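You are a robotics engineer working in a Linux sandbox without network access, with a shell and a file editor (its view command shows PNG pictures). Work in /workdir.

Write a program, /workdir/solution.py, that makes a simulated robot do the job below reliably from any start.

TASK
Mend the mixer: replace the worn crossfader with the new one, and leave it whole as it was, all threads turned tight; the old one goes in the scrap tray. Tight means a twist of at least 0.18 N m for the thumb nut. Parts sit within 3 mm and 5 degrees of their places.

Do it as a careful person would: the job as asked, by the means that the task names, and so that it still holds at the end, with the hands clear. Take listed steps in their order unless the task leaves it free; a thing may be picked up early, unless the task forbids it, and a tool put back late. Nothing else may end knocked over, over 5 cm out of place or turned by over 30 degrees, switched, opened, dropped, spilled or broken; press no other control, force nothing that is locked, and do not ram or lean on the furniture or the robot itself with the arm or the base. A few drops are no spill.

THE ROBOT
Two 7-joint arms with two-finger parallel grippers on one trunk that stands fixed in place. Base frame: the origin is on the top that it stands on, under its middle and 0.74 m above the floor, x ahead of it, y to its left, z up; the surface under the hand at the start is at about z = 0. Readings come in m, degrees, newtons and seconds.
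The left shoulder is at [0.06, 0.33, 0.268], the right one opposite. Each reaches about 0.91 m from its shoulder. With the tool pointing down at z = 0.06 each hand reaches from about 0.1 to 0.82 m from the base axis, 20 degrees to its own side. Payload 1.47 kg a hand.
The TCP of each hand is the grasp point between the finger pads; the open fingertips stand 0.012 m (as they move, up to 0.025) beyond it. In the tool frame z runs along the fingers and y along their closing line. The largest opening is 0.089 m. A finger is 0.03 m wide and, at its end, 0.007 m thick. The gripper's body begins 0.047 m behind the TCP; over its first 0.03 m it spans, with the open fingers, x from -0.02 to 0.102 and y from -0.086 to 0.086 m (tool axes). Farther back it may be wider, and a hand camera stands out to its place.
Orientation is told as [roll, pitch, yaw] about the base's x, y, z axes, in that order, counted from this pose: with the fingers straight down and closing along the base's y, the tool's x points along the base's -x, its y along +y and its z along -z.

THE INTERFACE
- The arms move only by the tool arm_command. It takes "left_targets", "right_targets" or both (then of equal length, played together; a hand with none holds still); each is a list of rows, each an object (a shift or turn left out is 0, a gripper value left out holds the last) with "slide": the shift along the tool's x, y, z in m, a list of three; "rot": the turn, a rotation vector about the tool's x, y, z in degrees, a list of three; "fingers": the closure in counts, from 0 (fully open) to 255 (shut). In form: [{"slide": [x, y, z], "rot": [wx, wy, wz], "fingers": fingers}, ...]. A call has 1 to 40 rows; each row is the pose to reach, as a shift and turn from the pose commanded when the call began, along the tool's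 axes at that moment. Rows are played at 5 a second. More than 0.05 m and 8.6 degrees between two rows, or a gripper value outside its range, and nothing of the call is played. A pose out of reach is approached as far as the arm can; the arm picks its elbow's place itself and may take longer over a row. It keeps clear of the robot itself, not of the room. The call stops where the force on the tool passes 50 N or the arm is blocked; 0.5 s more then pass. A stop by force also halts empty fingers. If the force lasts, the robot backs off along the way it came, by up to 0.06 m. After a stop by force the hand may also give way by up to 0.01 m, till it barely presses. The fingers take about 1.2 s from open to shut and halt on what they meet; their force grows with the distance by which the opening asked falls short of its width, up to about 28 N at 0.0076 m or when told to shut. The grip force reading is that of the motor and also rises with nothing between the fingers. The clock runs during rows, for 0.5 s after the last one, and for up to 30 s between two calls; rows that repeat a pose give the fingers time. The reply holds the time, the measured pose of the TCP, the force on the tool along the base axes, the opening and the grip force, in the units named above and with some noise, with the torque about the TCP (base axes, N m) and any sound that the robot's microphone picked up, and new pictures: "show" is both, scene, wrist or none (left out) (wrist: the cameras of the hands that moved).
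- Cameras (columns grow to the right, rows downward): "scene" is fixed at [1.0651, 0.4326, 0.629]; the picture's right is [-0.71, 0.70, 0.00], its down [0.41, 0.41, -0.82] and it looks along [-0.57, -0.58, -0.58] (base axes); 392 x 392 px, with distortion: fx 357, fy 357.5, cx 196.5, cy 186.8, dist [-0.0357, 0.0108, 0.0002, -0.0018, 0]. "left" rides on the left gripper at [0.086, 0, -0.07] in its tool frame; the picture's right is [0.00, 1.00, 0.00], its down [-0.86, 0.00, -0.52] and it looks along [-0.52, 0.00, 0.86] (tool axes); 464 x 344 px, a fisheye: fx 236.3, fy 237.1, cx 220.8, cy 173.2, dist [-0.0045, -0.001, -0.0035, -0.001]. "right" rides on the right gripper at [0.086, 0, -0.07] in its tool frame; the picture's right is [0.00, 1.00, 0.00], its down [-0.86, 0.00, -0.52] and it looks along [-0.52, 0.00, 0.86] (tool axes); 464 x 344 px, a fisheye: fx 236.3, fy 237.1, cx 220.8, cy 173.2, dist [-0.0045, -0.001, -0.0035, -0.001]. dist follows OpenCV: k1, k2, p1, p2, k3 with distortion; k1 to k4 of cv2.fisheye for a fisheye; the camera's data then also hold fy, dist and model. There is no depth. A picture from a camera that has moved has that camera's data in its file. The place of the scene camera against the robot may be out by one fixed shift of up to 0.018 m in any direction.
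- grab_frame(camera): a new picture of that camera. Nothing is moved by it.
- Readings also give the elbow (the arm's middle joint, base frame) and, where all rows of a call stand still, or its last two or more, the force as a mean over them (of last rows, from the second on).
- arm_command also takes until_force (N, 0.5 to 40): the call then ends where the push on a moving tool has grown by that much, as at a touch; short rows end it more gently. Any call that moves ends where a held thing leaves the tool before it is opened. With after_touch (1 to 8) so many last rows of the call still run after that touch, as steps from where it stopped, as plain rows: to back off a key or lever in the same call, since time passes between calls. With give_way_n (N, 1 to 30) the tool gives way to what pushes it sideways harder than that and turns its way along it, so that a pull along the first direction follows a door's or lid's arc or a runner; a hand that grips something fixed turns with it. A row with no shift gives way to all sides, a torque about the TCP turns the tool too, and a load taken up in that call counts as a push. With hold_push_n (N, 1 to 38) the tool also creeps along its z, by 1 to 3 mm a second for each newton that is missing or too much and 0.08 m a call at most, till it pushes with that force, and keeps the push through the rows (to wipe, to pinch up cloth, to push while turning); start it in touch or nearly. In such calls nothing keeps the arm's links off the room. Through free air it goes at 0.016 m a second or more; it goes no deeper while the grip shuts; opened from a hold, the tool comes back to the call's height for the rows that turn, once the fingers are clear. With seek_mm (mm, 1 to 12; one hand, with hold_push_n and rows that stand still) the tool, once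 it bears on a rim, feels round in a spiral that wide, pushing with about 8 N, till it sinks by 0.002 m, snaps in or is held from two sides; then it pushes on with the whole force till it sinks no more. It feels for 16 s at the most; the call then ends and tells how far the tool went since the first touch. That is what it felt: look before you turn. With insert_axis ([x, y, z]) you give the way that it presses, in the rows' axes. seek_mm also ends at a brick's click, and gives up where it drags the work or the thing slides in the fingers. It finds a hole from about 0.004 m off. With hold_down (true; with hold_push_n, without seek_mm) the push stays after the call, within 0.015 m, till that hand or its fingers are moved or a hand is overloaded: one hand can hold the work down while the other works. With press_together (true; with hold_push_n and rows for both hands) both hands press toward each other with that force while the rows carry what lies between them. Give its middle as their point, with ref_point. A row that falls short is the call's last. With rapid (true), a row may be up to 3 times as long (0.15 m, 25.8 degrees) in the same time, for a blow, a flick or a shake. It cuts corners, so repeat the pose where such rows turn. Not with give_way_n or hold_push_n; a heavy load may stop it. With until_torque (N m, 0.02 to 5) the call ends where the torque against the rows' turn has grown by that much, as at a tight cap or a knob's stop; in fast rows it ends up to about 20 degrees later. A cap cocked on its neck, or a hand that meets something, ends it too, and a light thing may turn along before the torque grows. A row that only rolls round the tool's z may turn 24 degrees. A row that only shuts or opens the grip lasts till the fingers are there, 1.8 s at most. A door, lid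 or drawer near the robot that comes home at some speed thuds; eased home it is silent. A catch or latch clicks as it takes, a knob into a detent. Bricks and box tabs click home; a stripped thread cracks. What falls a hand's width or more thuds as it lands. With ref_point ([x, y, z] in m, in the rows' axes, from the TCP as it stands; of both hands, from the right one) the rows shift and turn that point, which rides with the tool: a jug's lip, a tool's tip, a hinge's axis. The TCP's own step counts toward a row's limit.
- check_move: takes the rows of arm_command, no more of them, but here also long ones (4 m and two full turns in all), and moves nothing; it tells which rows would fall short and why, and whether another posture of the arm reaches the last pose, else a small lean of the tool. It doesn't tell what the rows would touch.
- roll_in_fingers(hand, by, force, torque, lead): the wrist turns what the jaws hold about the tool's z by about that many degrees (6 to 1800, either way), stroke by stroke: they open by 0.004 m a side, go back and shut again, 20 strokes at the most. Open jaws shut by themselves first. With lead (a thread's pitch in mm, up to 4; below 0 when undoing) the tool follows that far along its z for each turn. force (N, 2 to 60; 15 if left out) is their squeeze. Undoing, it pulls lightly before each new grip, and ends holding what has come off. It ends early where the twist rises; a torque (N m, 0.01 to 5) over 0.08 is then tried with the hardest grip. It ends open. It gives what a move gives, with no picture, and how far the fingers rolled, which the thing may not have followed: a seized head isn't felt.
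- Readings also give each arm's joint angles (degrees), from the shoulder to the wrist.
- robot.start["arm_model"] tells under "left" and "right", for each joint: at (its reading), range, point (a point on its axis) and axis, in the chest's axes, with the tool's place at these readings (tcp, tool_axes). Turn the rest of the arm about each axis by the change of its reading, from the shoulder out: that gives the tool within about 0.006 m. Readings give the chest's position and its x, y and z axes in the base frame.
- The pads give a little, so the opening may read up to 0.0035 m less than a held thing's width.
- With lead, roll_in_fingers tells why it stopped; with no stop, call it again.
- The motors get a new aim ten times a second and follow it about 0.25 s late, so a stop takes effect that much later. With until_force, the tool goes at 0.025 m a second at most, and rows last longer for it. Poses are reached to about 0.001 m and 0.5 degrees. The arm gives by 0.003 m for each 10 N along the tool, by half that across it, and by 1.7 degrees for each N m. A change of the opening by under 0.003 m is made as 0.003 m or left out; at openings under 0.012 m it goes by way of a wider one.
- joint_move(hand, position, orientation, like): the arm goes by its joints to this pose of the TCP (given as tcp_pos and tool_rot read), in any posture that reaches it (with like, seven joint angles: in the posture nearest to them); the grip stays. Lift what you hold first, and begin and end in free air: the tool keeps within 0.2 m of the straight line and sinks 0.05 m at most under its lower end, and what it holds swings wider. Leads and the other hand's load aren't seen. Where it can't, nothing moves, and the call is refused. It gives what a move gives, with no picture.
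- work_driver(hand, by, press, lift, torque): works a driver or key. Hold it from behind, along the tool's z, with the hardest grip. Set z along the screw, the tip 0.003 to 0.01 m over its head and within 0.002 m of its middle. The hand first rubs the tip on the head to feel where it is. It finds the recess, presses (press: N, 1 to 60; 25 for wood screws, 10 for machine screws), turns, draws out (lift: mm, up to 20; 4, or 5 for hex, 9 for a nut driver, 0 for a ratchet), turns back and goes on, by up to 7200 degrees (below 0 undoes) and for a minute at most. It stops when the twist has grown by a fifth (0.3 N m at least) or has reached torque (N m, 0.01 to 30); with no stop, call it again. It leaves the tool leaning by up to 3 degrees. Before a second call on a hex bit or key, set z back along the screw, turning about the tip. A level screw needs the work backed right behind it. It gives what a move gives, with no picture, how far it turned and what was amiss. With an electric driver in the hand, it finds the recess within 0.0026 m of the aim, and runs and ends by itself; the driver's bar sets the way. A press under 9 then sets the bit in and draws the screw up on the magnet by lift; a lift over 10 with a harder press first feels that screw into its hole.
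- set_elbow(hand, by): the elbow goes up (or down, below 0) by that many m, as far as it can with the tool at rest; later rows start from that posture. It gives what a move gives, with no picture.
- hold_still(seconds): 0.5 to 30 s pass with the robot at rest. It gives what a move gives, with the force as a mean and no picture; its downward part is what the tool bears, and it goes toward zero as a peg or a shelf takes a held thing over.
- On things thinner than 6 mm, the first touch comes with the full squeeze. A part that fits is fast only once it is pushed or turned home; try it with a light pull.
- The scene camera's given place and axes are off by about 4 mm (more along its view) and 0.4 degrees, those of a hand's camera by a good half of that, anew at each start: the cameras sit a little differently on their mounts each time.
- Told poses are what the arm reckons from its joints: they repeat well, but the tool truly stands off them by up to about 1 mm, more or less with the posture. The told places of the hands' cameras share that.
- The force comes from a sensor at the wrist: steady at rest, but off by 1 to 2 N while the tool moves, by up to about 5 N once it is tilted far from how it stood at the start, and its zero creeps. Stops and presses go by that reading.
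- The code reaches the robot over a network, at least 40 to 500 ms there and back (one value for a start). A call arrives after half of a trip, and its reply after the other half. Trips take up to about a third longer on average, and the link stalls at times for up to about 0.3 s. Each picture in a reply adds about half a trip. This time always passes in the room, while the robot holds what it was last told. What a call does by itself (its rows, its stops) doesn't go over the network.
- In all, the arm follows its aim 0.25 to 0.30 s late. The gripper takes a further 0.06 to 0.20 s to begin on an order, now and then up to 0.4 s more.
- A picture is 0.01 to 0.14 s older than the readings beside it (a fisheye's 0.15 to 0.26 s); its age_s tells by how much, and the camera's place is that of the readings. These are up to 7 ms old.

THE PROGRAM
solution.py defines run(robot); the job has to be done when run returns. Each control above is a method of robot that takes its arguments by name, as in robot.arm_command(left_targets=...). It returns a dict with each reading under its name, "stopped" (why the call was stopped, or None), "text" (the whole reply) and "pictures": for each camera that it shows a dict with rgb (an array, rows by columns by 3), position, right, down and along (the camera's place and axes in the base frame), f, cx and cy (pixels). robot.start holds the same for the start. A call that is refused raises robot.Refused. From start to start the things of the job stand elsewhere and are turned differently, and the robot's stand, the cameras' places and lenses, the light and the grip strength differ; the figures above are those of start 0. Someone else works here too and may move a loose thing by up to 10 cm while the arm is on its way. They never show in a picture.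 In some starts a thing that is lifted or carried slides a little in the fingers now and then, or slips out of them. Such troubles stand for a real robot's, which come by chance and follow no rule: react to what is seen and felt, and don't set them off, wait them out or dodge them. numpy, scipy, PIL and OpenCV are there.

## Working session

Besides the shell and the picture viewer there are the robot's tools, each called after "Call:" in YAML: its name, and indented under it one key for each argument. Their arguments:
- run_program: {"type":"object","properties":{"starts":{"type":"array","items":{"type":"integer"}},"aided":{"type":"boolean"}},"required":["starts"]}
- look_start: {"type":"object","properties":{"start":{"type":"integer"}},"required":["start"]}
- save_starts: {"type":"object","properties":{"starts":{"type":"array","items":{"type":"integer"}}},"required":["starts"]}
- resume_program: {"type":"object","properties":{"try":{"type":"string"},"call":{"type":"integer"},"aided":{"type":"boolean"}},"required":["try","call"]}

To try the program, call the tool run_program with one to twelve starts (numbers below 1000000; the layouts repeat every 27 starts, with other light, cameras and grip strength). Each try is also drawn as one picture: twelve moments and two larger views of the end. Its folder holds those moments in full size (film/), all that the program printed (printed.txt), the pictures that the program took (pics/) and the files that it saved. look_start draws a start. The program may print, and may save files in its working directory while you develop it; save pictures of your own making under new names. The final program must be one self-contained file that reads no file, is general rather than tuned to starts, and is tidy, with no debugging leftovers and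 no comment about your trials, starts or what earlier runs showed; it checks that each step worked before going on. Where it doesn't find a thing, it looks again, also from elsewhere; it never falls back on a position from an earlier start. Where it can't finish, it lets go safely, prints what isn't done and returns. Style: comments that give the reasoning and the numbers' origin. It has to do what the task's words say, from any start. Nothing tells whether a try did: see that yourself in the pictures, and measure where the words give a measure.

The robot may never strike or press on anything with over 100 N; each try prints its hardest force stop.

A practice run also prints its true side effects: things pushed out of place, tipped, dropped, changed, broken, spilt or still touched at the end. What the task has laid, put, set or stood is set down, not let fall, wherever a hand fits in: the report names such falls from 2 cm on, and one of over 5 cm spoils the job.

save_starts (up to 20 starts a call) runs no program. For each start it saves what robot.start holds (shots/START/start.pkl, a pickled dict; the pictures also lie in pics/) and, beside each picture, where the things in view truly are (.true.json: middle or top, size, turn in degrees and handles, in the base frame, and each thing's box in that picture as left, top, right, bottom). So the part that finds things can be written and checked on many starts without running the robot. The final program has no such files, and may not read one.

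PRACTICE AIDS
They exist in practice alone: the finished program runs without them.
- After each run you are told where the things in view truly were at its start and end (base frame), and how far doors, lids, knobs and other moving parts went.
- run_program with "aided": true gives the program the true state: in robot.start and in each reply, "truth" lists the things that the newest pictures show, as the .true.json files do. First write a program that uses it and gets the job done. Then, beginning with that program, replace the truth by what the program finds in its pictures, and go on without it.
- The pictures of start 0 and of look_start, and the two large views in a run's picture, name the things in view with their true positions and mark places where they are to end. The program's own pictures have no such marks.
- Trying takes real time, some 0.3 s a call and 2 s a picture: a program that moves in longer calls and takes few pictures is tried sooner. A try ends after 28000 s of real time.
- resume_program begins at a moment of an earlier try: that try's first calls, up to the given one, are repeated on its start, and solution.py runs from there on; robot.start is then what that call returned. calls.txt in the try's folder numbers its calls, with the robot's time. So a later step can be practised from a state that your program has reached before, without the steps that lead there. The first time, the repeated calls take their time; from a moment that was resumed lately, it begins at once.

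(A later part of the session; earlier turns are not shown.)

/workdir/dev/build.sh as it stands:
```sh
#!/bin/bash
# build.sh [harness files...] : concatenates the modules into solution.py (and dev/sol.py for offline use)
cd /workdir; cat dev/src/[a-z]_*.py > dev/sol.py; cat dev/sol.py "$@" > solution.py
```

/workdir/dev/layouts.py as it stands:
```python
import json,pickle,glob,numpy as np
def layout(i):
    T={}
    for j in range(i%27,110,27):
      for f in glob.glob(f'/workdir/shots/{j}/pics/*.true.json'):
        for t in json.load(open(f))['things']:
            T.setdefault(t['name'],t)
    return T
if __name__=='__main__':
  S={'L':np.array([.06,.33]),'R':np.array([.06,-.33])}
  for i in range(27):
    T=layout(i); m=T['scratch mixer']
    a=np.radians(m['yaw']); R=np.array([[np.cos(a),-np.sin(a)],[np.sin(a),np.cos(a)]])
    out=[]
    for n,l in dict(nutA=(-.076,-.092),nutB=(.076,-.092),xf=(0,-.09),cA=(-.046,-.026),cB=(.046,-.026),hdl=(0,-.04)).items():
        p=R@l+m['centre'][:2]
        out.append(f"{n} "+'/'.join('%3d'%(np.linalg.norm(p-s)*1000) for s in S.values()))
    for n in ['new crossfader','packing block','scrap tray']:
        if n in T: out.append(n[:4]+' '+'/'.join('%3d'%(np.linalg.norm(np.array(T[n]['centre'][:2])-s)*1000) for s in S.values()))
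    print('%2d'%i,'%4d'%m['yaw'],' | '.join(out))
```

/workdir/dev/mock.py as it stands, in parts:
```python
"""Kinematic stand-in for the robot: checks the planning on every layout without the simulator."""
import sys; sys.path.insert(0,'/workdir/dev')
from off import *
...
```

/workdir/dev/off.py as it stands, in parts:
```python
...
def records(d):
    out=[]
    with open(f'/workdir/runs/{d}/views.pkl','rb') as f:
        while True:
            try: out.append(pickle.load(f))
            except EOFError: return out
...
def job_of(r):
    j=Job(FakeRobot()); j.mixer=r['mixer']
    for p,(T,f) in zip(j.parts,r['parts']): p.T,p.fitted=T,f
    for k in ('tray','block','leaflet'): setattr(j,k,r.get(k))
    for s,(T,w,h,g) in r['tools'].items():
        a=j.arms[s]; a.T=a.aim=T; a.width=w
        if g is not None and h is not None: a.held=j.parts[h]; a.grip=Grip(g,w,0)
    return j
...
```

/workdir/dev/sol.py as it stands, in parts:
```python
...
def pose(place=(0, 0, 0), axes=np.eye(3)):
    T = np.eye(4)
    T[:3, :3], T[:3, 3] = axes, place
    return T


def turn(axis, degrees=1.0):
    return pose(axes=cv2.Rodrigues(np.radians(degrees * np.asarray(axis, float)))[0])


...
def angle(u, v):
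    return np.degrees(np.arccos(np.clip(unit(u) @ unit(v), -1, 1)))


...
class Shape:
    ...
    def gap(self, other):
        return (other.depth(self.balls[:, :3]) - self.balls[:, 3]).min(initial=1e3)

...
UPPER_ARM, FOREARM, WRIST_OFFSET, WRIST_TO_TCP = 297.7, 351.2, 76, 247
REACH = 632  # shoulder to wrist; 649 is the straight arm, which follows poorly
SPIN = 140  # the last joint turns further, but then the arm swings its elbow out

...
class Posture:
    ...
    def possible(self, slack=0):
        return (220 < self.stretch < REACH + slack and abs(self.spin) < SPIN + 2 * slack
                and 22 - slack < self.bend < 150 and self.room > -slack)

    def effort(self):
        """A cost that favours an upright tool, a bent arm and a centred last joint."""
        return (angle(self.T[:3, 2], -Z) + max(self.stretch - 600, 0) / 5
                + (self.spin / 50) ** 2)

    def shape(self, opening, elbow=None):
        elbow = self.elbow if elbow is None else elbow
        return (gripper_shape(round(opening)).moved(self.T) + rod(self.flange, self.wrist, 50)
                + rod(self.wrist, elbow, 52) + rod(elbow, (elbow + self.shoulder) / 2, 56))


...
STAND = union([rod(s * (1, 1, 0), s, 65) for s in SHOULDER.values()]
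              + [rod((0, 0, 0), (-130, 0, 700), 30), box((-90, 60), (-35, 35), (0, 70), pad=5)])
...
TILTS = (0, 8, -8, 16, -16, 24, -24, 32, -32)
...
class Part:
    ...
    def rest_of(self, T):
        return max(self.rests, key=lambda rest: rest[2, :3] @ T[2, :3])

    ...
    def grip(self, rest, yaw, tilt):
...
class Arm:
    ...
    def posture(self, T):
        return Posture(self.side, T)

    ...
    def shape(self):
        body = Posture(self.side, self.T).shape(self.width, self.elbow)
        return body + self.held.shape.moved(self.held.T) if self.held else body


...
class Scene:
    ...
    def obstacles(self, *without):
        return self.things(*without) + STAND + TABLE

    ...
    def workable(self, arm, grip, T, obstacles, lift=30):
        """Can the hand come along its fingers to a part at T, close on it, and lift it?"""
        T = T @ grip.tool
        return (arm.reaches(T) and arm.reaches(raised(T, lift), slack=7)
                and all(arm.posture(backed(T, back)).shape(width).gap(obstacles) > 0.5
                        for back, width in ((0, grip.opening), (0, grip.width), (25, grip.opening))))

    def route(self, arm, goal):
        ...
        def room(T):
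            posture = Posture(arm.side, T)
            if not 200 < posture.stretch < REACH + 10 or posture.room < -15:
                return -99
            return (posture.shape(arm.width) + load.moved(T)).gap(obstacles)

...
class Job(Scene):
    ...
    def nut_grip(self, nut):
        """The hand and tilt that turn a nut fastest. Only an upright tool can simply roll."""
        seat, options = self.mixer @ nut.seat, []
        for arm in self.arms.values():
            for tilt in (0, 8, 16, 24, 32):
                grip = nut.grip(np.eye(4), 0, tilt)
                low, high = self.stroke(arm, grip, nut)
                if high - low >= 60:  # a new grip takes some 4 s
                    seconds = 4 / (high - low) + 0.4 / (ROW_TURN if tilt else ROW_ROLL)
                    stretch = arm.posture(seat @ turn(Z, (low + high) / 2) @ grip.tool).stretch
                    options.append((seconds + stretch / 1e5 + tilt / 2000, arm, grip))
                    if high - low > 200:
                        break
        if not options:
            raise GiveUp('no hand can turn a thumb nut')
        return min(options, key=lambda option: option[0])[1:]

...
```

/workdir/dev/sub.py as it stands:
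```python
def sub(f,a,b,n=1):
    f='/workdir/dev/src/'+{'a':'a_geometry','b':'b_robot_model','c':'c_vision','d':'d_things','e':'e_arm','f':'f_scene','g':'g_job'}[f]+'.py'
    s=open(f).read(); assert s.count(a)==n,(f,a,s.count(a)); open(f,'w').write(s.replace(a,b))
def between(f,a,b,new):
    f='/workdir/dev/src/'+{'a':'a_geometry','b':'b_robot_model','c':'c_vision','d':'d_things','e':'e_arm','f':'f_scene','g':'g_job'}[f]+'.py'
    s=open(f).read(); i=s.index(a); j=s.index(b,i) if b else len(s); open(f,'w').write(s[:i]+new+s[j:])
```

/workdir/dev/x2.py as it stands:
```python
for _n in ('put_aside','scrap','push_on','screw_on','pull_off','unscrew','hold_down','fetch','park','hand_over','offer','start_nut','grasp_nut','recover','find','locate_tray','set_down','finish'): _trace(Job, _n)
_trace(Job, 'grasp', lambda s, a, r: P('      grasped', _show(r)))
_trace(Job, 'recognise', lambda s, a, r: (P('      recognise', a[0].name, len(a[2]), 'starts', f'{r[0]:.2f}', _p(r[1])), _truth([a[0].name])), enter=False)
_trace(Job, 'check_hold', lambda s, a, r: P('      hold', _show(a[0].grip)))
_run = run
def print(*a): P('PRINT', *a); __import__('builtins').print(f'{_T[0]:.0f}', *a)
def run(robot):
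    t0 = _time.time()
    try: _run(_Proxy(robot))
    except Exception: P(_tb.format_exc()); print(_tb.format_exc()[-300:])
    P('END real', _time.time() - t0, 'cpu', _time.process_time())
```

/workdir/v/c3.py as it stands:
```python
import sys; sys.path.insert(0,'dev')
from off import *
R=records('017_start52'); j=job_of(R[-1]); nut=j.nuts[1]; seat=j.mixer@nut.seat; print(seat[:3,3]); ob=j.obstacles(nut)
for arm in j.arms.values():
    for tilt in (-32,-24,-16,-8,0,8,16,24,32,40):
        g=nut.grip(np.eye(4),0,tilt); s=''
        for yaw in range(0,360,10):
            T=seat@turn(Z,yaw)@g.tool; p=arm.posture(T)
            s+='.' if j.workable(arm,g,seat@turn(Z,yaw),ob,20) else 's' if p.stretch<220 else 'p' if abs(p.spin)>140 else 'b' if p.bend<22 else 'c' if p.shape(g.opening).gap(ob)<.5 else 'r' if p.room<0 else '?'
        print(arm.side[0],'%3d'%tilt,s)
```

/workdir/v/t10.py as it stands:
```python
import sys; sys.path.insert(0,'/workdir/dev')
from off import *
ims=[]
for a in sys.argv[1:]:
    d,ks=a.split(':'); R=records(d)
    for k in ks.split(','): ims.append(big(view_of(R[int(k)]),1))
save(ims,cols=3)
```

Call:
run_program:
  starts: [52]
  aided: true

```text
start 52: the program ran to its end; ended at 70 s after 49 calls; force stops 0; side effects: none; picture: runs/019_start52/film.png
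truly, at the start (base frame, m): scratch mixer middle [0.231, -0.105, 0.045], turned -97.0 degrees; fader plate middle [0.169, -0.098, 0.085], turned -97.0 degrees; new crossfader middle [0.123, 0.211, 0.009], turned 34.0 degrees; thumb nut middle [0.149, -0.018, 0.082], turned -97.0 degrees; thumb nut middle [0.13, -0.169, 0.082], turned -97.0 degrees; channel fader cap middle [0.211, -0.056, 0.086], turned -97.0 degrees; channel fader cap middle [0.199, -0.148, 0.086], turned -97.0 degrees; crossfader cap middle [0.141, -0.094, 0.086], turned -97.0 degrees; worn crossfader middle [0.141, -0.094, 0.063], turned -97.0 degrees; scrap top [0.25, 0.11, 0.004], turned -90.0 degrees; leaflet middle [0.515, -0.169, 0.133], turned -91.0 degrees; scrap tray middle [0.25, 0.11, 0.015], turned -90.0 degrees; packing block middle [0.1, 0.09, 0.007], turned -90.0 degrees
truly, at the end (base frame, m): scratch mixer middle [0.231, -0.105, 0.045], turned -97.0 degrees; fader plate middle [0.169, -0.098, 0.085], turned -97.0 degrees; new crossfader middle [0.123, 0.211, 0.009], turned 34.0 degrees; thumb nut middle [0.149, -0.018, 0.082], turned -97.0 degrees; thumb nut middle [0.13, -0.169, 0.082], turned -97.0 degrees; channel fader cap middle [0.211, -0.056, 0.086], turned -97.0 degrees; channel fader cap middle [0.199, -0.148, 0.086], turned -97.0 degrees; crossfader cap middle [0.141, -0.094, 0.086], turned -97.0 degrees; worn crossfader middle [0.141, -0.094, 0.063], turned -97.0 degrees; scrap top [0.25, 0.11, 0.004], turned -90.0 degrees
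eaches the l
24 right -24 245 off 0.8 stretch 233 elbow [ -84. -386.  522.] [  12. -438.  541.]
24     1 right hand would fall short: row 15 (row 15: joint 2, 4 at its end (1 is at the shoulder); short by 0.003 m and 12.0 degrees; another posture of the arm reaches the last 
24     -1 right hand would fall short: row 14, 15 (row 14: joint 2, 4 at its end (1 is at the shoulder); short by 0.004 m and 12.0 degrees; another posture of the arm reaches the l
28 right -16 245 off 1.1 stretch 199 elbow [-111. -419.  495.] [  -6. -479.  517.]
28     1 right hand would fall short: row 15 (row 15: joint 2, 4 at its end (1 is at the shoulder); short by 0.003 m and 6.0 degrees; another posture of the arm reaches the last p
28     -1 right hand would fall short: row 14, 15 (row 14: joint 2, 4 at its end (1 is at the shoulder); short by 0.004 m and 6.0 degrees; another posture of the arm reaches the la
33 right -8 245 off 0.6 stretch 165 elbow [-139. -452.  454.] [ -24. -521.  480.]
33     1 every row is in reach
33     -1 every row is in reach
38 right 0 245 off 1.0 stretch 129 elbow [-156. -486.  400.] [ -39. -561.  427.]
38     1 every row is in reach
38     -1 every row is in reach
51 left 0 200 off 19.8 stretch 436 elbow [ 41. 220. 544.] [ 78. 228. 547.]
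51     1 left hand would fall short: row 1, 2, 3, 4, 5, 6, 7, 8, 9, 10, 11, 12, 13, 14, 15 (row 1: the arm would meet the other arm; short by 0.068 m and 0.0 degrees; another post
51     -1 left hand would fall short: row 1, 2, 3, 4, 5, 6, 7, 8, 9, 10, 11, 12, 13, 14, 15 (row 1: the arm would meet the other arm; short by 0.068 m and 0.0 degrees; another post
55 left 16 175 off 34.0 stretch 427 elbow [ 37. 232. 548.] [ 69. 235. 550.]
55     1 left hand would fall short: row 1, 2, 3, 4, 5, 6, 7, 8, 9, 10, 11, 12, 13, 14, 15 (row 1: the arm would meet the other arm; short by 0.077 m and 0.0 degrees; another post
55     -1 left hand would fall short: row 1, 2, 3, 4, 5, 6, 7, 8, 9, 10, 11, 12, 13, 14, 15 (row 1: the arm would meet the other arm; short by 0.077 m and 0.0 degrees; no clear pos
60 left -16 220 off 0.2 stretch 404 elbow [ 55. 245. 553.] [ 78. 251. 555.]
60     1 left hand would fall short: row 10, 11, 12, 13, 14, 15 (row 10: the arm would meet the robot's body; short by 0.0 m and 5.0 degrees; no clear posture reaches the last pos
60     -1 left hand would fall short: row 10, 11, 12, 13, 14, 15 (row 10: the arm would meet the other arm; short by 0.0 m and 4.0 degrees; no clear posture reaches the last pose f
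```

```bash
cd /workdir && cat > /tmp/e3.py <<'EOF'
import sys; sys.path.insert(0,'/workdir/dev')
from sub import *
sub('b','''        return (220 < self.stretch < REACH + slack''','''        return (FOLDED - slack < self.stretch < REACH + slack''')
sub('b','''REACH = 632  # shoulder to wrist; 649 is the straight arm, which follows poorly
''','''FOLDED, REACH = 150, 632  # shoulder to wrist; near its ends, 125 and 649, the arm follows poorly
''')
sub('b','''        return (angle(self.T[:3, 2], -Z) + max(self.stretch - 600, 0) / 5
                + (self.spin / 50) ** 2)''','''        return (angle(self.T[:3, 2], -Z) + max(self.stretch - 600, 260 - self.stretch, 0) / 5
                + (self.spin / 50) ** 2)''')
sub('f','''            if not 200 < posture.stretch < REACH + 10 or''','''            if not FOLDED - 10 < posture.stretch < REACH + 10 or''')
sub('g','''            for tilt in (0, 8, 16, 24, 32):
''','''            for tilt in TILTS:
''')
sub('g','''options.append((seconds + stretch / 1e5 + tilt / 2000, arm, grip))''','''options.append((seconds + abs(stretch - 400) / 1e5 + abs(tilt) / 2000, arm, grip))''')
EOF
python3 /tmp/e3.py; dev/build.sh;  python3 v/c3.py | tail -10; OMP_NUM_THREADS=1 timeout 570 python3 dev/mock.py 25 0 4 2 2>&1 | tail -20 | cut -c1-260
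```

```text
r -32 .........ssssssssssssssss......cc...
r -24 ........sssssssssssssssss...........
r -16 .......sssssssssssssssssss..........
r  -8 .....ssssssssssssssssssssssss.......
r   0 ssssssssssssssssssssssssssssssssssss
r   8 sssssssssss.ssssssssss.sssssssssssss
r  16 ssssssss...ssssssssssss..sssssssssss
r  24 sssssss..sssspppppppssss..ssssssssss
r  32 sssssss.sssppppppppppppsss.sssssssss
r  40 sssssssssppppppppppppppppsssssssssss
25 FAIL Trouble no hand can get at the new crossfader 540s cpu 20 | h65(40,-120) L|h50(-40,-120) R|h50(40,-120) L|<270> L|<160> R-16|L|h20(28,25) R |
0 ok 812s cpu 31 | h20(0,25) L|h35(0,55) L|h35(0,55) L|<270> L|<270> L|L|h20(0,25) L Re @460,-210,89|Re L @460,-210,89|L|<270> L|<270> L|R|L|L
4 ok 1031s cpu 26 | h20(-28,25) L8|h35(0,55) L8|L|<80> L24|<270> L|L|h20(-28,25) L8 Re @460,-279,89|Re L8 @460,-279,89|L|<80> L24|<270> L|L|L-8|L-8
2 ok 756s cpu 23 | h65(-40,-120) L|h35(-28,55) L|L|<270> L|<270> L|L|h20(-85,25) L|Re L @389,-280,89|L|<270> L|<270> L|L|L|L
```

```bash
cd /workdir && cat > v/c3.py <<'EOF'
import sys; sys.path.insert(0,'dev')
from off import *
R=records('017_start52'); j=job_of(R[5]); j=job_of(R[-1]); f=j.new; t=layout(25)['new crossfader']
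f.T=pose(np.multiply(t['centre'],1000)*(1,1,0)+Z*9)@turn(Z,t['yaw'])@turn(X,90)@pose(Z*-6); print(f.T.round(2)); ob=j.obstacles(f)
for arm in j.arms.values():
    for yaw in (0,90,180,270):
        s=[]
        for tilt in (-32,-24,-16,-8,0,8,16,24,32,40,48):
            g=f.grip(f.rest_of(f.T),yaw,tilt)
            T=f.T@g.tool; p=arm.posture(T); sh=p.shape(g.opening)
            s.append('OK' if j.workable(arm,g,f.T,ob,30) else 's%.0f'%p.stretch if p.stretch<150 else 'p%.0f'%p.spin if abs(p.spin)>140 else 'b' if p.bend<22 else 'C%.0f'%sh.gap(STAND) if sh.gap(STAND)<.5 else 'c%.0f'%sh.gap(ob) if sh.gap(ob)<.5 else 'r%.0f'%p.room if p.room<0 else '?')
        print(arm.side[0],yaw,g.width,*s)
EOF
python3 v/c3.py; python3 v/t10.py 017_start52:3,4,5,9
```

```text
[[  0.83  -0.     0.56 119.64]
 [  0.56   0.    -0.83 215.97]
 [  0.     1.     0.     9.  ]
 [  0.     0.     0.     1.  ]]
l 0 40.5 s142 s114 s90 s72 s62 s65 s77 s96 s121 s149 p-168
l 90 76.0 c-8 c-3 s126 s89 s53 s24 s128 s101 s81 s87 s31
l 180 40.5 s121 s96 s77 s65 s62 s72 s90 s114 s142 p164 p169
l 270 76.0 s81 s101 s128 s24 s53 s89 s126 p-178 p-178 p-179 p-179
r 0 40.5 r-76 r-77 r-77 r-77 r-77 r-77 p143 p147 p148 p149 p148
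r 90 76.0 c-8 b r-85 r-86 r-86 p-146 p-150 p-152 p-153 p-153 p-150
r 180 40.5 r-78 r-78 r-77 r-77 r-77 r-77 r-77 r-77 r-76 r-76 r-76
r 270 76.0 C-100 C-86 C-65 C-56 C-44 C-35 C-24 b r-84 r-83 p141
```

View /workdir/v/a.png

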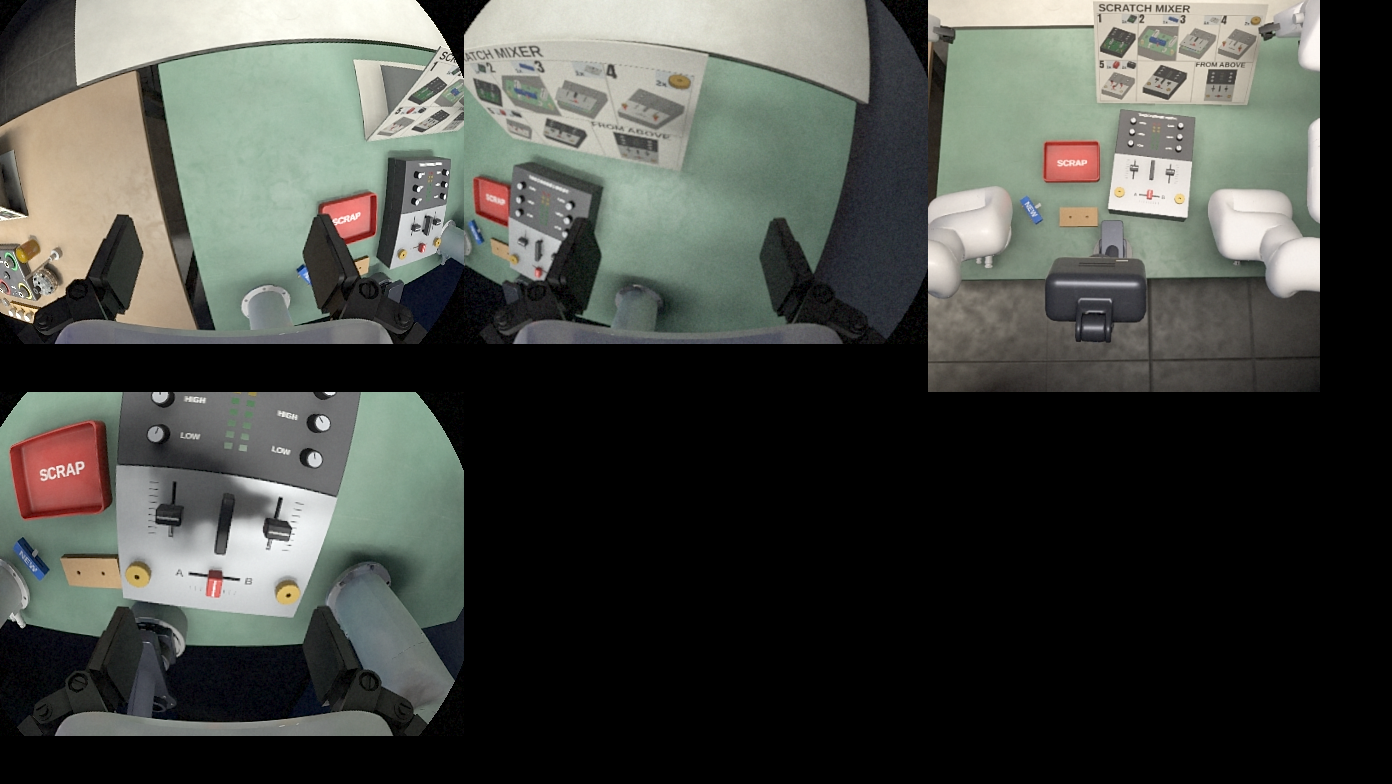

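```bash
cd /workdir && grep "^ *[0-9]* *#" runs/019_start52/log.txt | sed -n 7,26p | cut -c1-130; sed -i 's/FOLDED, REACH = 150/FOLDED, REACH = 138/' dev/src/b_robot_model.py; dev/build.sh; sed -i 's/p.stretch<150/p.stretch<138/; s/(-32,-24,-16,/(-32,-24,-20,-16,/' v/c3.py; python3 v/c3.py | grep "^l";  OMP_NUM_THREADS=1 timeout 570 python3 dev/mock.py 25 2>&1 | tail -12 | cut -c1-260
```

```text
  19     #7 r 5r (133.9 -162.4 167.4) (-0 -32 -115) F(-0.1 -0.1 -0.2) Tz 0.00 w88.8 j7 -13   
  21     #8 r 5r (253.8 -162.7 207.4) (-0 -32 -115) F(0.0 -0.1 0.0) Tz 0.00 w88.8 j7 -20   
  22     #9 r 1r (253.1 -163.8 207.4) (0 -24 -115) F(-0.2 -0.2 -0.2) Tz 0.00 w88.8 j7 -24   
  24     #10 r 5r (133.1 -163.6 167.1) (0 -24 -115) F(-0.2 -0.2 0.0) Tz 0.01 w88.8 j7 -16   
  25     #11 r 5r (253.6 -163.7 206.9) (0 -24 -115) F(-0.1 0.0 0.1) Tz 0.00 w88.8 j7 -24   
  26     #12 r 1r (252.3 -165.1 206.7) (0 -16 -115) F(-0.5 0.0 -0.2) Tz 0.01 w88.8 j7 -28   
  28     #13 r 5r (132.3 -165.3 165.5) (0 -16 -115) F(-0.1 0.0 -0.3) Tz 0.00 w88.8 j7 -18   
  30     #14 r 5r (251.1 -165.8 206.1) (0 -16 -115) F(-0.4 -0.2 -0.2) Tz 0.01 w88.8 j7 -28   
  31     #15 r 1r (250.5 -166.8 205.1) (-0 -8 -115) F(-0.2 -0.1 -0.2) Tz 0.00 w88.8 j7 -32   
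  33     #16 r 5r (130.7 -166.7 164.8) (-0 -8 -115) F(0.0 -0.2 -0.2) Tz -0.01 w88.8 j7 -21   
  36     #17 r 5r (250.5 -166.5 205.0) (-0 -8 -115) F(-0.4 -0.1 -0.3) Tz 0.00 w88.8 j7 -32   
  37     #18 r 1r (249.9 -167.9 202.7) (-0 0 -115) F(-0.2 0.0 -0.2) Tz -0.01 w88.8 j7 -35   
  38     #19 r 5r (129.7 -168.7 162.3) (0 0 -115) F(-0.2 0.3 -0.5) Tz -0.01 w88.8 j7 -21   
  40     #20 r 5r (249.9 -168.8 203.0) (-0 0 -115) F(0.0 -0.1 -0.2) Tz -0.01 w88.8 j7 -35   
  44     #21 r 15r (339.1 -500.6 379.6) (-0 0 -180) F(-0.2 -0.1 -0.2) Tz -0.01 w88.8 j7 -22   
  48     #22 l 18r (249.4 -169.5 203.2) (-0 -0 -160) F(1.2 0.1 0.5) Tz 0.00 w88.8 j7 64   
  49     #23 l set_elbow (250.0 -169.0 203.0) (0 -0 -160) F(-0.4 -0.2 0.4) Tz 0.01 w88.8 j7 80 {'by': np.float64(0.042858390013888
  51     #24 l 5r (148.6 -168.7 169.9) (0 -0 -160) F(0.0 -0.1 0.3) Tz 0.01 w88.8 j7 93   
  52     #25 l 4r (250.0 -170.2 202.5) (-0 -0 -160) F(0.1 -0.1 0.3) Tz 0.01 w88.8 j7 80   
  54     #26 l 4r (247.1 -169.2 206.7) (0 16 175) F(0.7 0.1 0.5) Tz -0.02 w88.8 j7 72   
l 0 40.5 OK s114 s102 s90 s72 s62 s65 s77 s96 s121 p-161 p-168
l 90 76.0 c-8 c-3 OK s126 s89 s53 s24 s128 s101 s81 s87 s31
l 180 40.5 s121 s96 s86 s77 s65 s62 s72 s90 s114 p156 p164 p169
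l 270 76.0 s81 s101 s111 s128 s24 s53 s89 s126 p-178 p-178 p-179 p-179
25 ok 1028s cpu 29 | h65(40,-120) L|h50(-40,-120) R|h50(40,-120) L|<270> L|<150> R-8|L|h20(28,25) R|L-32x L8e R @389,210,129|L|<270> L|<150> R-8|L|L|L
```

```bash
cd /workdir && dev/build.sh dev/harness.py dev/x2.py && cp -r dev/src dev/bak/src020 && (OMP_NUM_THREADS=1 nohup python3 dev/mock.py > v/mock.txt 2>&1 &)
```

```text
(no output)
```

Call:
run_program:
  starts: [52,47,30,39,37,51,45,60,61,62,63,67]
  aided: true

```text
start 52: the program ran to its end; ended at 1292 s after 542 calls; force stops 0; side effects: none; picture: runs/020_start52/film.png
truly, at the start (base frame, m): scratch mixer middle [0.231, -0.105, 0.045], turned -97.0 degrees; fader plate middle [0.169, -0.098, 0.085], turned -97.0 degrees; new crossfader middle [0.123, 0.211, 0.009], turned 34.0 degrees; thumb nut middle [0.149, -0.018, 0.082], turned -97.0 degrees; thumb nut middle [0.13, -0.169, 0.082], turned -97.0 degrees; channel fader cap middle [0.211, -0.056, 0.086], turned -97.0 degrees; channel fader cap middle [0.199, -0.148, 0.086], turned -97.0 degrees; crossfader cap middle [0.141, -0.094, 0.086], turned -97.0 degrees; worn crossfader middle [0.141, -0.094, 0.063], turned -97.0 degrees; scrap top [0.25, 0.11, 0.004], turned -90.0 degrees; leaflet middle [0.515, -0.169, 0.133], turned -91.0 degrees; scrap tray middle [0.25, 0.11, 0.015], turned -90.0 degrees; packing block middle [0.1, 0.09, 0.007], turned -90.0 degrees
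truly, at the end (base frame, m): scratch mixer middle [0.231, -0.107, 0.045], turned -96.0 degrees; fader plate middle [0.17, -0.1, 0.085], turned -97.0 degrees; new crossfader middle [0.141, -0.097, 0.063], turned -96.0 degrees; thumb nut middle [0.148, -0.021, 0.082], turned -148.0 degrees; thumb nut middle [0.131, -0.172, 0.082], turned 19.0 degrees; channel fader cap middle [0.21, -0.058, 0.086], turned -96.0 degrees; channel fader cap middle [0.2, -0.15, 0.086], turned -96.0 degrees; crossfader cap middle [0.141, -0.097, 0.086], turned -97.0 degrees; worn crossfader middle [0.249, 0.114, 0.028], turned -92.0 degrees; scrap top [0.25, 0.11, 0.004], turned -90.0 degrees
139 Trying again: the left hand did not get where it was sent
695 Trying again: no hand can get at the new crossfader
706 Trying again: the fingers did not close on the new crossfader
1286 The crossfader is replaced.

start 47: the program ran to its end; ended at 1152 s after 403 calls; force stops 0; side effects: none; picture: runs/020_start47/film.png
truly, at the start (base frame, m): scratch mixer middle [0.638, 0.173, 0.045], turned 38.0 degrees; fader plate middle [0.676, 0.124, 0.085], turned 38.0 degrees; new crossfader middle [0.59, -0.047, 0.009], turned 175.0 degrees; thumb nut middle [0.635, 0.054, 0.082], turned 38.0 degrees; thumb nut middle [0.755, 0.147, 0.082], turned 38.0 degrees; channel fader cap middle [0.618, 0.124, 0.086], turned 38.0 degrees; channel fader cap middle [0.69, 0.181, 0.086], turned 38.0 degrees; crossfader cap middle [0.694, 0.102, 0.086], turned 38.0 degrees; scrap top [0.55, -0.21, 0.004], turned 90.0 degrees; leaflet middle [0.283, 0.01, 0.133], turned 89.0 degrees; scrap tray middle [0.55, -0.21, 0.015], turned 90.0 degrees; packing block middle [0.7, -0.19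, 0.007], turned 90.0 degrees
truly, at the end (base frame, m): scratch mixer middle [0.638, 0.173, 0.045], turned 38.0 degrees; fader plate middle [0.676, 0.125, 0.085], turned 38.0 degrees; new crossfader middle [0.693, 0.102, 0.063], turned -142.0 degrees; thumb nut middle [0.634, 0.054, 0.082], turned 31.0 degrees; thumb nut middle [0.754, 0.147, 0.082], turned 148.0 degrees; channel fader cap middle [0.617, 0.124, 0.086], turned 38.0 degrees; channel fader cap middle [0.69, 0.181, 0.086], turned 38.0 degrees; crossfader cap middle [0.693, 0.102, 0.086], turned 38.0 degrees; worn crossfader middle [0.537, -0.21, 0.013], turned -92.0 degrees; scrap top [0.55, -0.21, 0.004], turned 90.0 degrees
1147 The crossfader is replaced.

start 30: the program ran to its end; ended at 1203 s after 496 calls; force stops 0; side effects: none; picture: runs/020_start30/film.png
truly, at the start (base frame, m): scratch mixer middle [0.549, 0.025, 0.045], turned 112.0 degrees; fader plate middle [0.607, 0.048, 0.085], turned 112.0 degrees; new crossfader middle [0.799, -0.005, 0.009], turned -168.0 degrees; thumb nut middle [0.663, -0.011, 0.082], turned 112.0 degrees; thumb nut middle [0.606, 0.13, 0.082], turned 112.0 degrees; channel fader cap middle [0.591, -0.008, 0.086], turned 112.0 degrees; channel fader cap middle [0.556, 0.077, 0.086], turned 112.0 degrees; crossfader cap middle [0.633, 0.059, 0.086], turned 112.0 degrees; scrap top [0.55, -0.21, 0.004], turned 90.0 degrees; leaflet middle [0.262, 0.063, 0.133], turned 89.0 degrees; scrap tray middle [0.55, -0.21, 0.015], turned 90.0 degrees
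truly, at the end (base frame, m): scratch mixer middle [0.549, 0.025, 0.045], turned 112.0 degrees; fader plate middle [0.606, 0.048, 0.085], turned 113.0 degrees; new crossfader middle [0.632, 0.059, 0.063], turned 112.0 degrees; thumb nut middle [0.663, -0.01, 0.082], turned 96.0 degrees; thumb nut middle [0.605, 0.13, 0.082], turned 131.0 degrees; channel fader cap middle [0.591, -0.008, 0.086], turned 113.0 degrees; channel fader cap middle [0.556, 0.077, 0.086], turned 112.0 degrees; crossfader cap middle [0.632, 0.059, 0.086], turned 113.0 degrees; worn crossfader middle [0.535, -0.209, 0.013], turned 88.0 degrees; scrap top [0.55, -0.21, 0.004], turned 90.0 degrees
537 Trying again: the mixer is not where it was
665 Trying again: the fingers did not close on the new crossfader
1196 The crossfader is replaced.

start 39: the program ran to its end; ended at 710 s after 280 calls; force stops 0; side effects: none; picture: runs/020_start39/film.png
truly, at the start (base frame, m): scratch mixer middle [0.586, 0.098, 0.045], turned 67.0 degrees; fader plate middle [0.643, 0.074, 0.085], turned 67.0 degrees; new crossfader middle [0.78, -0.136, 0.009], turned 30.0 degrees; thumb nut middle [0.642, -0.008, 0.082], turned 67.0 degrees; thumb nut middle [0.7, 0.133, 0.082], turned 67.0 degrees; channel fader cap middle [0.592, 0.045, 0.086], turned 67.0 degrees; channel fader cap middle [0.627, 0.13, 0.086], turned 67.0 degrees; crossfader cap middle [0.669, 0.063, 0.086], turned 67.0 degrees; scrap top [0.55, -0.21, 0.004], turned 90.0 degrees; leaflet middle [0.304, -0.035, 0.133], turned 89.0 degrees; scrap tray middle [0.55, -0.21, 0.015], turned 90.0 degrees
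truly, at the end (base frame, m): scratch mixer middle [0.585, 0.099, 0.045], turned 68.0 degrees; fader plate middle [0.682, 0.301, 0.013], turned -22.0 degrees; new crossfader middle [0.767, -0.163, 0.009], turned 17.0 degrees; thumb nut middle [0.55, -0.069, 0.008], turned -57.0 degrees; thumb nut middle [0.49, -0.051, 0.008], turned 72.0 degrees; channel fader cap middle [0.6, 0.46, 0.009], turned 67.0 degrees; crossfader cap middle [0.571, 0.411, 0.009], turned 68.0 degrees; worn crossfader middle [0.532, -0.21, 0.013], turned 88.0 degrees; scrap top [0.55, -0.21, 0.004], turned 90.0 degrees; packing block middle [0.7, -0.19, 0.007], turned 90.0 degrees; scrap tray middle [0.55, -0.21, 0.015], turned 90.0 degrees
630 Trying again: the fingers did not close on the new crossfader
651 Trying again: the fingers did not close on the new crossfader
667 Trying again: the fingers did not close on the new crossfader
687 Trying again: the fingers did not close on the new crossfader
708 Stopped: the fingers did not close on the new crossfader. Not done: fit the new crossfader; put the plate back; tighten a thumb nut; tighten a thumb nut; put a channel fader cap back; put a channel fader cap back; put a crossfader cap back
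710 The right hand is not clear: the right hand cannot draw back

start 37: the program ran to its end; ended at 1397 s after 638 calls; force stops 0; side effects: none; picture: runs/020_start37/film.png
truly, at the start (base frame, m): scratch mixer middle [0.63, -0.087, 0.045], turned 75.0 degrees; fader plate middle [0.69, -0.104, 0.085], turned 75.0 degrees; new crossfader middle [0.78, -0.324, 0.009], turned -116.0 degrees; thumb nut middle [0.698, -0.185, 0.082], turned 75.0 degrees; thumb nut middle [0.739, -0.039, 0.082], turned 75.0 degrees; channel fader cap middle [0.643, -0.138, 0.086], turned 75.0 degrees; channel fader cap middle [0.667, -0.05, 0.086], turned 75.0 degrees; crossfader cap middle [0.717, -0.111, 0.086], turned 75.0 degrees; scrap top [0.55, -0.31, 0.004], turned 90.0 degrees; leaflet middle [0.3, -0.024, 0.133], turned 93.0 degrees; scrap tray middle [0.55, -0.31, 0.015], turned 90.0 degrees; packing block middle [0.7, -0.29, 0.007], turned 90.0 degrees
truly, at the end (base frame, m): scratch mixer middle [0.628, -0.089, 0.045], turned 73.0 degrees; fader plate middle [0.688, -0.107, 0.085], turned 73.0 degrees; new crossfader middle [0.715, -0.115, 0.063], turned 73.0 degrees; thumb nut middle [0.695, -0.188, 0.082], turned 61.0 degrees; thumb nut middle [0.738, -0.043, 0.082], turned 136.0 degrees; channel fader cap middle [0.64, -0.141, 0.086], turned 73.0 degrees; channel fader cap middle [0.667, -0.053, 0.086], turned 73.0 degrees; crossfader cap middle [0.715, -0.115, 0.086], turned 73.0 degrees; worn crossfader middle [0.55, -0.307, 0.028], turned 88.0 degrees; scrap top [0.55, -0.31, 0.004], turned 90.0 degrees
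1391 The crossfader is replaced.

start 51: the program ran to its end; ended at 1235 s after 492 calls; force stops 0; side effects: none; picture: runs/020_start51/film.png
truly, at the start (base frame, m): scratch mixer middle [0.649, 0.151, 0.045], turned 37.0 degrees; fader plate middle [0.686, 0.101, 0.085], turned 37.0 degrees; new crossfader middle [0.687, -0.096, 0.009], turned 106.0 degrees; thumb nut middle [0.643, 0.032, 0.082], turned 37.0 degrees; thumb nut middle [0.765, 0.122, 0.082], turned 37.0 degrees; channel fader cap middle [0.628, 0.103, 0.086], turned 37.0 degrees; channel fader cap middle [0.701, 0.157, 0.086], turned 37.0 degrees; crossfader cap middle [0.703, 0.079, 0.086], turned 37.0 degrees; scrap top [0.536, -0.124, 0.004], turned 2.0 degrees; packing block middle [0.7, -0.19, 0.007], turned 90.0 degrees; scrap tray middle [0.536, -0.124, 0.015], turned 2.0 degrees; leaflet middle [0.297, 0.014, 0.133], turned 84.0 degrees
truly, at the end (base frame, m): scratch mixer middle [0.648, 0.151, 0.045], turned 36.0 degrees; fader plate middle [0.684, 0.102, 0.085], turned 36.0 degrees; new crossfader middle [0.701, 0.079, 0.063], turned 36.0 degrees; thumb nut middle [0.641, 0.032, 0.082], turned 13.0 degrees; thumb nut middle [0.763, 0.122, 0.082], turned -9.0 degrees; channel fader cap middle [0.626, 0.103, 0.086], turned 36.0 degrees; channel fader cap middle [0.7, 0.158, 0.086], turned 37.0 degrees; crossfader cap middle [0.701, 0.079, 0.086], turned 37.0 degrees; worn crossfader middle [0.538, -0.123, 0.028], turned 0.0 degrees; scrap top [0.536, -0.124, 0.004], turned 2.0 degrees
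1229 The crossfader is replaced.

start 45: the program ran to its end; ended at 952 s after 417 calls; force stops 0; side effects: none; picture: runs/020_start45/film.png
truly, at the start (base frame, m): scratch mixer middle [0.575, 0.179, 0.045], turned 80.0 degrees; fader plate middle [0.636, 0.168, 0.085], turned 80.0 degrees; new crossfader middle [0.522, -0.006, 0.009], turned -113.0 degrees; thumb nut middle [0.652, 0.088, 0.082], turned 80.0 degrees; thumb nut middle [0.679, 0.237, 0.082], turned 80.0 degrees; channel fader cap middle [0.592, 0.129, 0.086], turned 80.0 degrees; channel fader cap middle [0.609, 0.22, 0.086], turned 80.0 degrees; crossfader cap middle [0.664, 0.163, 0.086], turned 80.0 degrees; scrap top [0.576, -0.173, 0.004], turned -86.0 degrees; leaflet middle [0.275, 0.033, 0.133], turned 90.0 degrees; scrap tray middle [0.576, -0.173, 0.015], turned -86.0 degrees
truly, at the end (base frame, m): scratch mixer middle [0.574, 0.179, 0.045], turned 80.0 degrees; fader plate middle [0.635, 0.168, 0.085], turned 80.0 degrees; new crossfader middle [0.663, 0.164, 0.063], turned -100.0 degrees; thumb nut middle [0.651, 0.088, 0.082], turned -1.0 degrees; thumb nut middle [0.678, 0.238, 0.082], turned 78.0 degrees; channel fader cap middle [0.591, 0.129, 0.086], turned 80.0 degrees; channel fader cap middle [0.608, 0.22, 0.086], turned 80.0 degrees; crossfader cap middle [0.663, 0.163, 0.086], turned 80.0 degrees; worn crossfader middle [0.563, -0.174, 0.013], turned 96.0 degrees; scrap top [0.576, -0.173, 0.004], turned -86.0 degrees
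948 The crossfader is replaced.

start 60: the program ran to its end; ended at 1018 s after 461 calls; force stops 0; side effects: none; picture: runs/020_start60/film.png
truly, at the start (base frame, m): scratch mixer middle [0.605, 0.097, 0.045], turned 75.0 degrees; fader plate middle [0.665, 0.081, 0.085], turned 75.0 degrees; new crossfader middle [0.783, -0.184, 0.009], turned 103.0 degrees; thumb nut middle [0.674, 0.0, 0.082], turned 75.0 degrees; thumb nut middle [0.713, 0.147, 0.082], turned 75.0 degrees; channel fader cap middle [0.618, 0.046, 0.086], turned 75.0 degrees; channel fader cap middle [0.642, 0.135, 0.086], turned 75.0 degrees; crossfader cap middle [0.692, 0.074, 0.086], turned 75.0 degrees; scrap top [0.587, -0.15, 0.004], turned 87.0 degrees; leaflet middle [0.306, -0.067, 0.133], turned 85.0 degrees; scrap tray middle [0.587, -0.15, 0.015], turned 87.0 degrees; packing block middle [0.7, -0.19, 0.007], turned 90.0 degrees
truly, at the end (base frame, m): scratch mixer middle [0.604, 0.097, 0.045], turned 75.0 degrees; fader plate middle [0.664, 0.082, 0.085], turned 75.0 degrees; new crossfader middle [0.691, 0.074, 0.063], turned 75.0 degrees; thumb nut middle [0.674, 0.0, 0.082], turned 60.0 degrees; thumb nut middle [0.713, 0.147, 0.082], turned 57.0 degrees; channel fader cap middle [0.618, 0.046, 0.086], turned 75.0 degrees; channel fader cap middle [0.641, 0.135, 0.086], turned 75.0 degrees; crossfader cap middle [0.691, 0.074, 0.086], turned 75.0 degrees; worn crossfader middle [0.575, -0.148, 0.013], turned -96.0 degrees; scrap top [0.587, -0.15, 0.004], turned 87.0 degrees
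1013 The crossfader is replaced.

start 61: the program ran to its end; ended at 191 s after 84 calls; force stops 5, the hardest at 67 N; side effects: none; picture: runs/020_start61/film.png
truly, at the start (base frame, m): scratch mixer middle [0.63, 0.02, 0.045], turned 131.0 degrees; fader plate middle [0.677, 0.06, 0.085], turned 131.0 degrees; new crossfader middle [0.62, -0.251, 0.009], turned 1.0 degrees; thumb nut middle [0.749, 0.022, 0.082], turned 131.0 degrees; thumb nut middle [0.65, 0.137, 0.082], turned 131.0 degrees; channel fader cap middle [0.679, 0.002, 0.086], turned 131.0 degrees; channel fader cap middle [0.619, 0.072, 0.086], turned 131.0 degrees; crossfader cap middle [0.698, 0.078, 0.086], turned 131.0 degrees; scrap top [0.55, -0.41, 0.004], turned 90.0 degrees; leaflet middle [0.293, -0.045, 0.133], turned 83.0 degrees
truly, at the end (base frame, m): scratch mixer middle [0.63, 0.02, 0.045], turned 131.0 degrees; fader plate middle [0.677, 0.06, 0.085], turned 131.0 degrees; new crossfader middle [0.62, -0.251, 0.009], turned 1.0 degrees; thumb nut middle [0.749, 0.022, 0.082], turned 131.0 degrees; thumb nut middle [0.65, 0.137, 0.082], turned 131.0 degrees; channel fader cap middle [0.679, 0.002, 0.086], turned 131.0 degrees; channel fader cap middle [0.619, 0.072, 0.086], turned 131.0 degrees; crossfader cap middle [0.698, 0.078, 0.086], turned 131.0 degrees; worn crossfader middle [0.698, 0.078, 0.063], turned 131.0 degrees; scrap top [0.55, -0.41, 0.004], turned 90.0 degrees; scrap tray middle [0.55, -0.41, 0.015], turned 90.0 degrees
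42 Trying again: the left hand cannot draw back
84 Trying again: the left hand cannot draw back
105 Trying again: the left hand did not get where it was sent
147 Trying again: the left hand cannot draw back
190 Stopped: the left hand cannot draw back. Not done: take off a crossfader cap; take off a channel fader cap; take off a channel fader cap; take off a thumb nut; take off a thumb nut; take off the plate; put the worn crossfader in the tray; fit the new crossfader; put the plate back; tighten a thumb nut; tighten a thumb nut; put a channel fader cap back; put a channel fader cap back; put a crossfader cap back
191 The left hand is not clear: the left hand cannot draw back

start 62: the program ran to its end; ended at 403 s after 167 calls; force stops 0; side effects: none; picture: runs/020_start62/film.png
truly, at the start (base frame, m): scratch mixer middle [0.595, 0.133, 0.045], turned 126.0 degrees; fader plate middle [0.646, 0.169, 0.085], turned 126.0 degrees; new crossfader middle [0.802, -0.258, 0.009], turned -64.0 degrees; thumb nut middle [0.714, 0.124, 0.082], turned 126.0 degrees; thumb nut middle [0.626, 0.248, 0.082], turned 126.0 degrees; channel fader cap middle [0.643, 0.11, 0.086], turned 126.0 degrees; channel fader cap middle [0.59, 0.185, 0.086], turned 126.0 degrees; crossfader cap middle [0.668, 0.185, 0.086], turned 126.0 degrees; scrap top [0.55, -0.21, 0.004], turned 90.0 degrees; leaflet middle [0.294, -0.008, 0.133], turned 89.0 degrees; scrap tray middle [0.55, -0.21, 0.015], turned 90.0 degrees
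truly, at the end (base frame, m): scratch mixer middle [0.594, 0.133, 0.045], turned 126.0 degrees; fader plate middle [0.644, 0.169, 0.085], turned 126.0 degrees; new crossfader middle [0.802, -0.258, 0.009], turned -64.0 degrees; thumb nut middle [0.459, -0.051, 0.008], turned -5.0 degrees; thumb nut middle [0.62, 0.304, 0.013], turned -43.0 degrees; channel fader cap middle [0.701, 0.39, 0.009], turned 126.0 degrees; channel fader cap middle [0.68, 0.45, 0.009], turned 125.0 degrees; crossfader cap middle [0.709, 0.32, 0.009], turned 126.0 degrees; worn crossfader middle [0.667, 0.186, 0.063], turned 126.0 degrees; scrap top [0.55, -0.21, 0.004], turned 90.0 degrees
395 Trying again: the thumb nut slipped from the fingers
403  find
    if search(last, 21):
       ~~~~~~^^^^^^^^^^
  File "solution.py", line 1217, in search
    score, T = self.recognise(part, views, [part.T] * part.settled)
                                           ~~~~~~~~~^~~~~~~~~~~~~~
TypeError: can't multiply sequence by non-int of type 'numpy.bool'

start 63: the program ran to its end; ended at 1332 s after 468 calls; force stops 0; side effects: none; picture: runs/020_start63/film.png
truly, at the start (base frame, m): scratch mixer middle [0.648, 0.122, 0.045], turned 87.0 degrees; fader plate middle [0.71, 0.119, 0.085], turned 87.0 degrees; new crossfader middle [0.712, -0.045, 0.009], turned 147.0 degrees; thumb nut middle [0.736, 0.041, 0.082], turned 87.0 degrees; thumb nut middle [0.744, 0.193, 0.082], turned 87.0 degrees; channel fader cap middle [0.672, 0.075, 0.086], turned 87.0 degrees; channel fader cap middle [0.676, 0.167, 0.086], turned 87.0 degrees; crossfader cap middle [0.738, 0.117, 0.086], turned 87.0 degrees; scrap top [0.586, -0.167, 0.004], turned 84.0 degrees; leaflet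 middle [0.273, 0.018, 0.133], turned 90.0 degrees; scrap tray middle [0.586, -0.167, 0.015], turned 84.0 degrees
truly, at the end (base frame, m): scratch mixer middle [0.648, 0.122, 0.045], turned 87.0 degrees; fader plate middle [0.709, 0.119, 0.085], turned 87.0 degrees; new crossfader middle [0.738, 0.118, 0.063], turned 87.0 degrees; thumb nut middle [0.736, 0.042, 0.082], turned -62.0 degrees; thumb nut middle [0.743, 0.194, 0.082], turned 97.0 degrees; channel fader cap middle [0.671, 0.075, 0.086], turned 87.0 degrees; channel fader cap middle [0.676, 0.167, 0.086], turned 87.0 degrees; crossfader cap middle [0.738, 0.118, 0.086], turned 87.0 degrees; worn crossfader middle [0.573, -0.168, 0.013], turned 84.0 degrees; scrap top [0.586, -0.167, 0.004], turned 83.0 degrees
1325 The crossfader is replaced.

start 67: the program ran to its end; ended at 1091 s after 451 calls; force stops 0; side effects: none; picture: runs/020_start67/film.png
truly, at the start (base frame, m): scratch mixer middle [0.567, 0.186, 0.045], turned 59.0 degrees; fader plate middle [0.621, 0.154, 0.085], turned 59.0 degrees; new crossfader middle [0.776, -0.205, 0.009], turned 122.0 degrees; thumb nut middle [0.608, 0.073, 0.082], turned 59.0 degrees; thumb nut middle [0.685, 0.204, 0.082], turned 59.0 degrees; channel fader cap middle [0.566, 0.133, 0.086], turned 59.0 degrees; channel fader cap middle [0.613, 0.212, 0.086], turned 59.0 degrees; crossfader cap middle [0.645, 0.14, 0.086], turned 59.0 degrees; scrap top [0.566, -0.117, 0.004], turned 102.0 degrees; leaflet middle [0.28, -0.024, 0.133], turned 90.0 degrees; scrap tray middle [0.566, -0.117, 0.015], turned 102.0 degrees
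truly, at the end (base frame, m): scratch mixer middle [0.566, 0.185, 0.045], turned 58.0 degrees; fader plate middle [0.618, 0.153, 0.085], turned 59.0 degrees; new crossfader middle [0.642, 0.138, 0.063], turned 58.0 degrees; thumb nut middle [0.604, 0.072, 0.082], turned -167.0 degrees; thumb nut middle [0.684, 0.201, 0.082], turned 69.0 degrees; channel fader cap middle [0.563, 0.132, 0.086], turned 59.0 degrees; channel fader cap middle [0.612, 0.21, 0.086], turned 58.0 degrees; crossfader cap middle [0.642, 0.138, 0.086], turned 59.0 degrees; worn crossfader middle [0.568, -0.116, 0.028], turned -76.0 degrees; scrap top [0.566, -0.117, 0.004], turned 102.0 degrees
1086 The crossfader is replaced.
```

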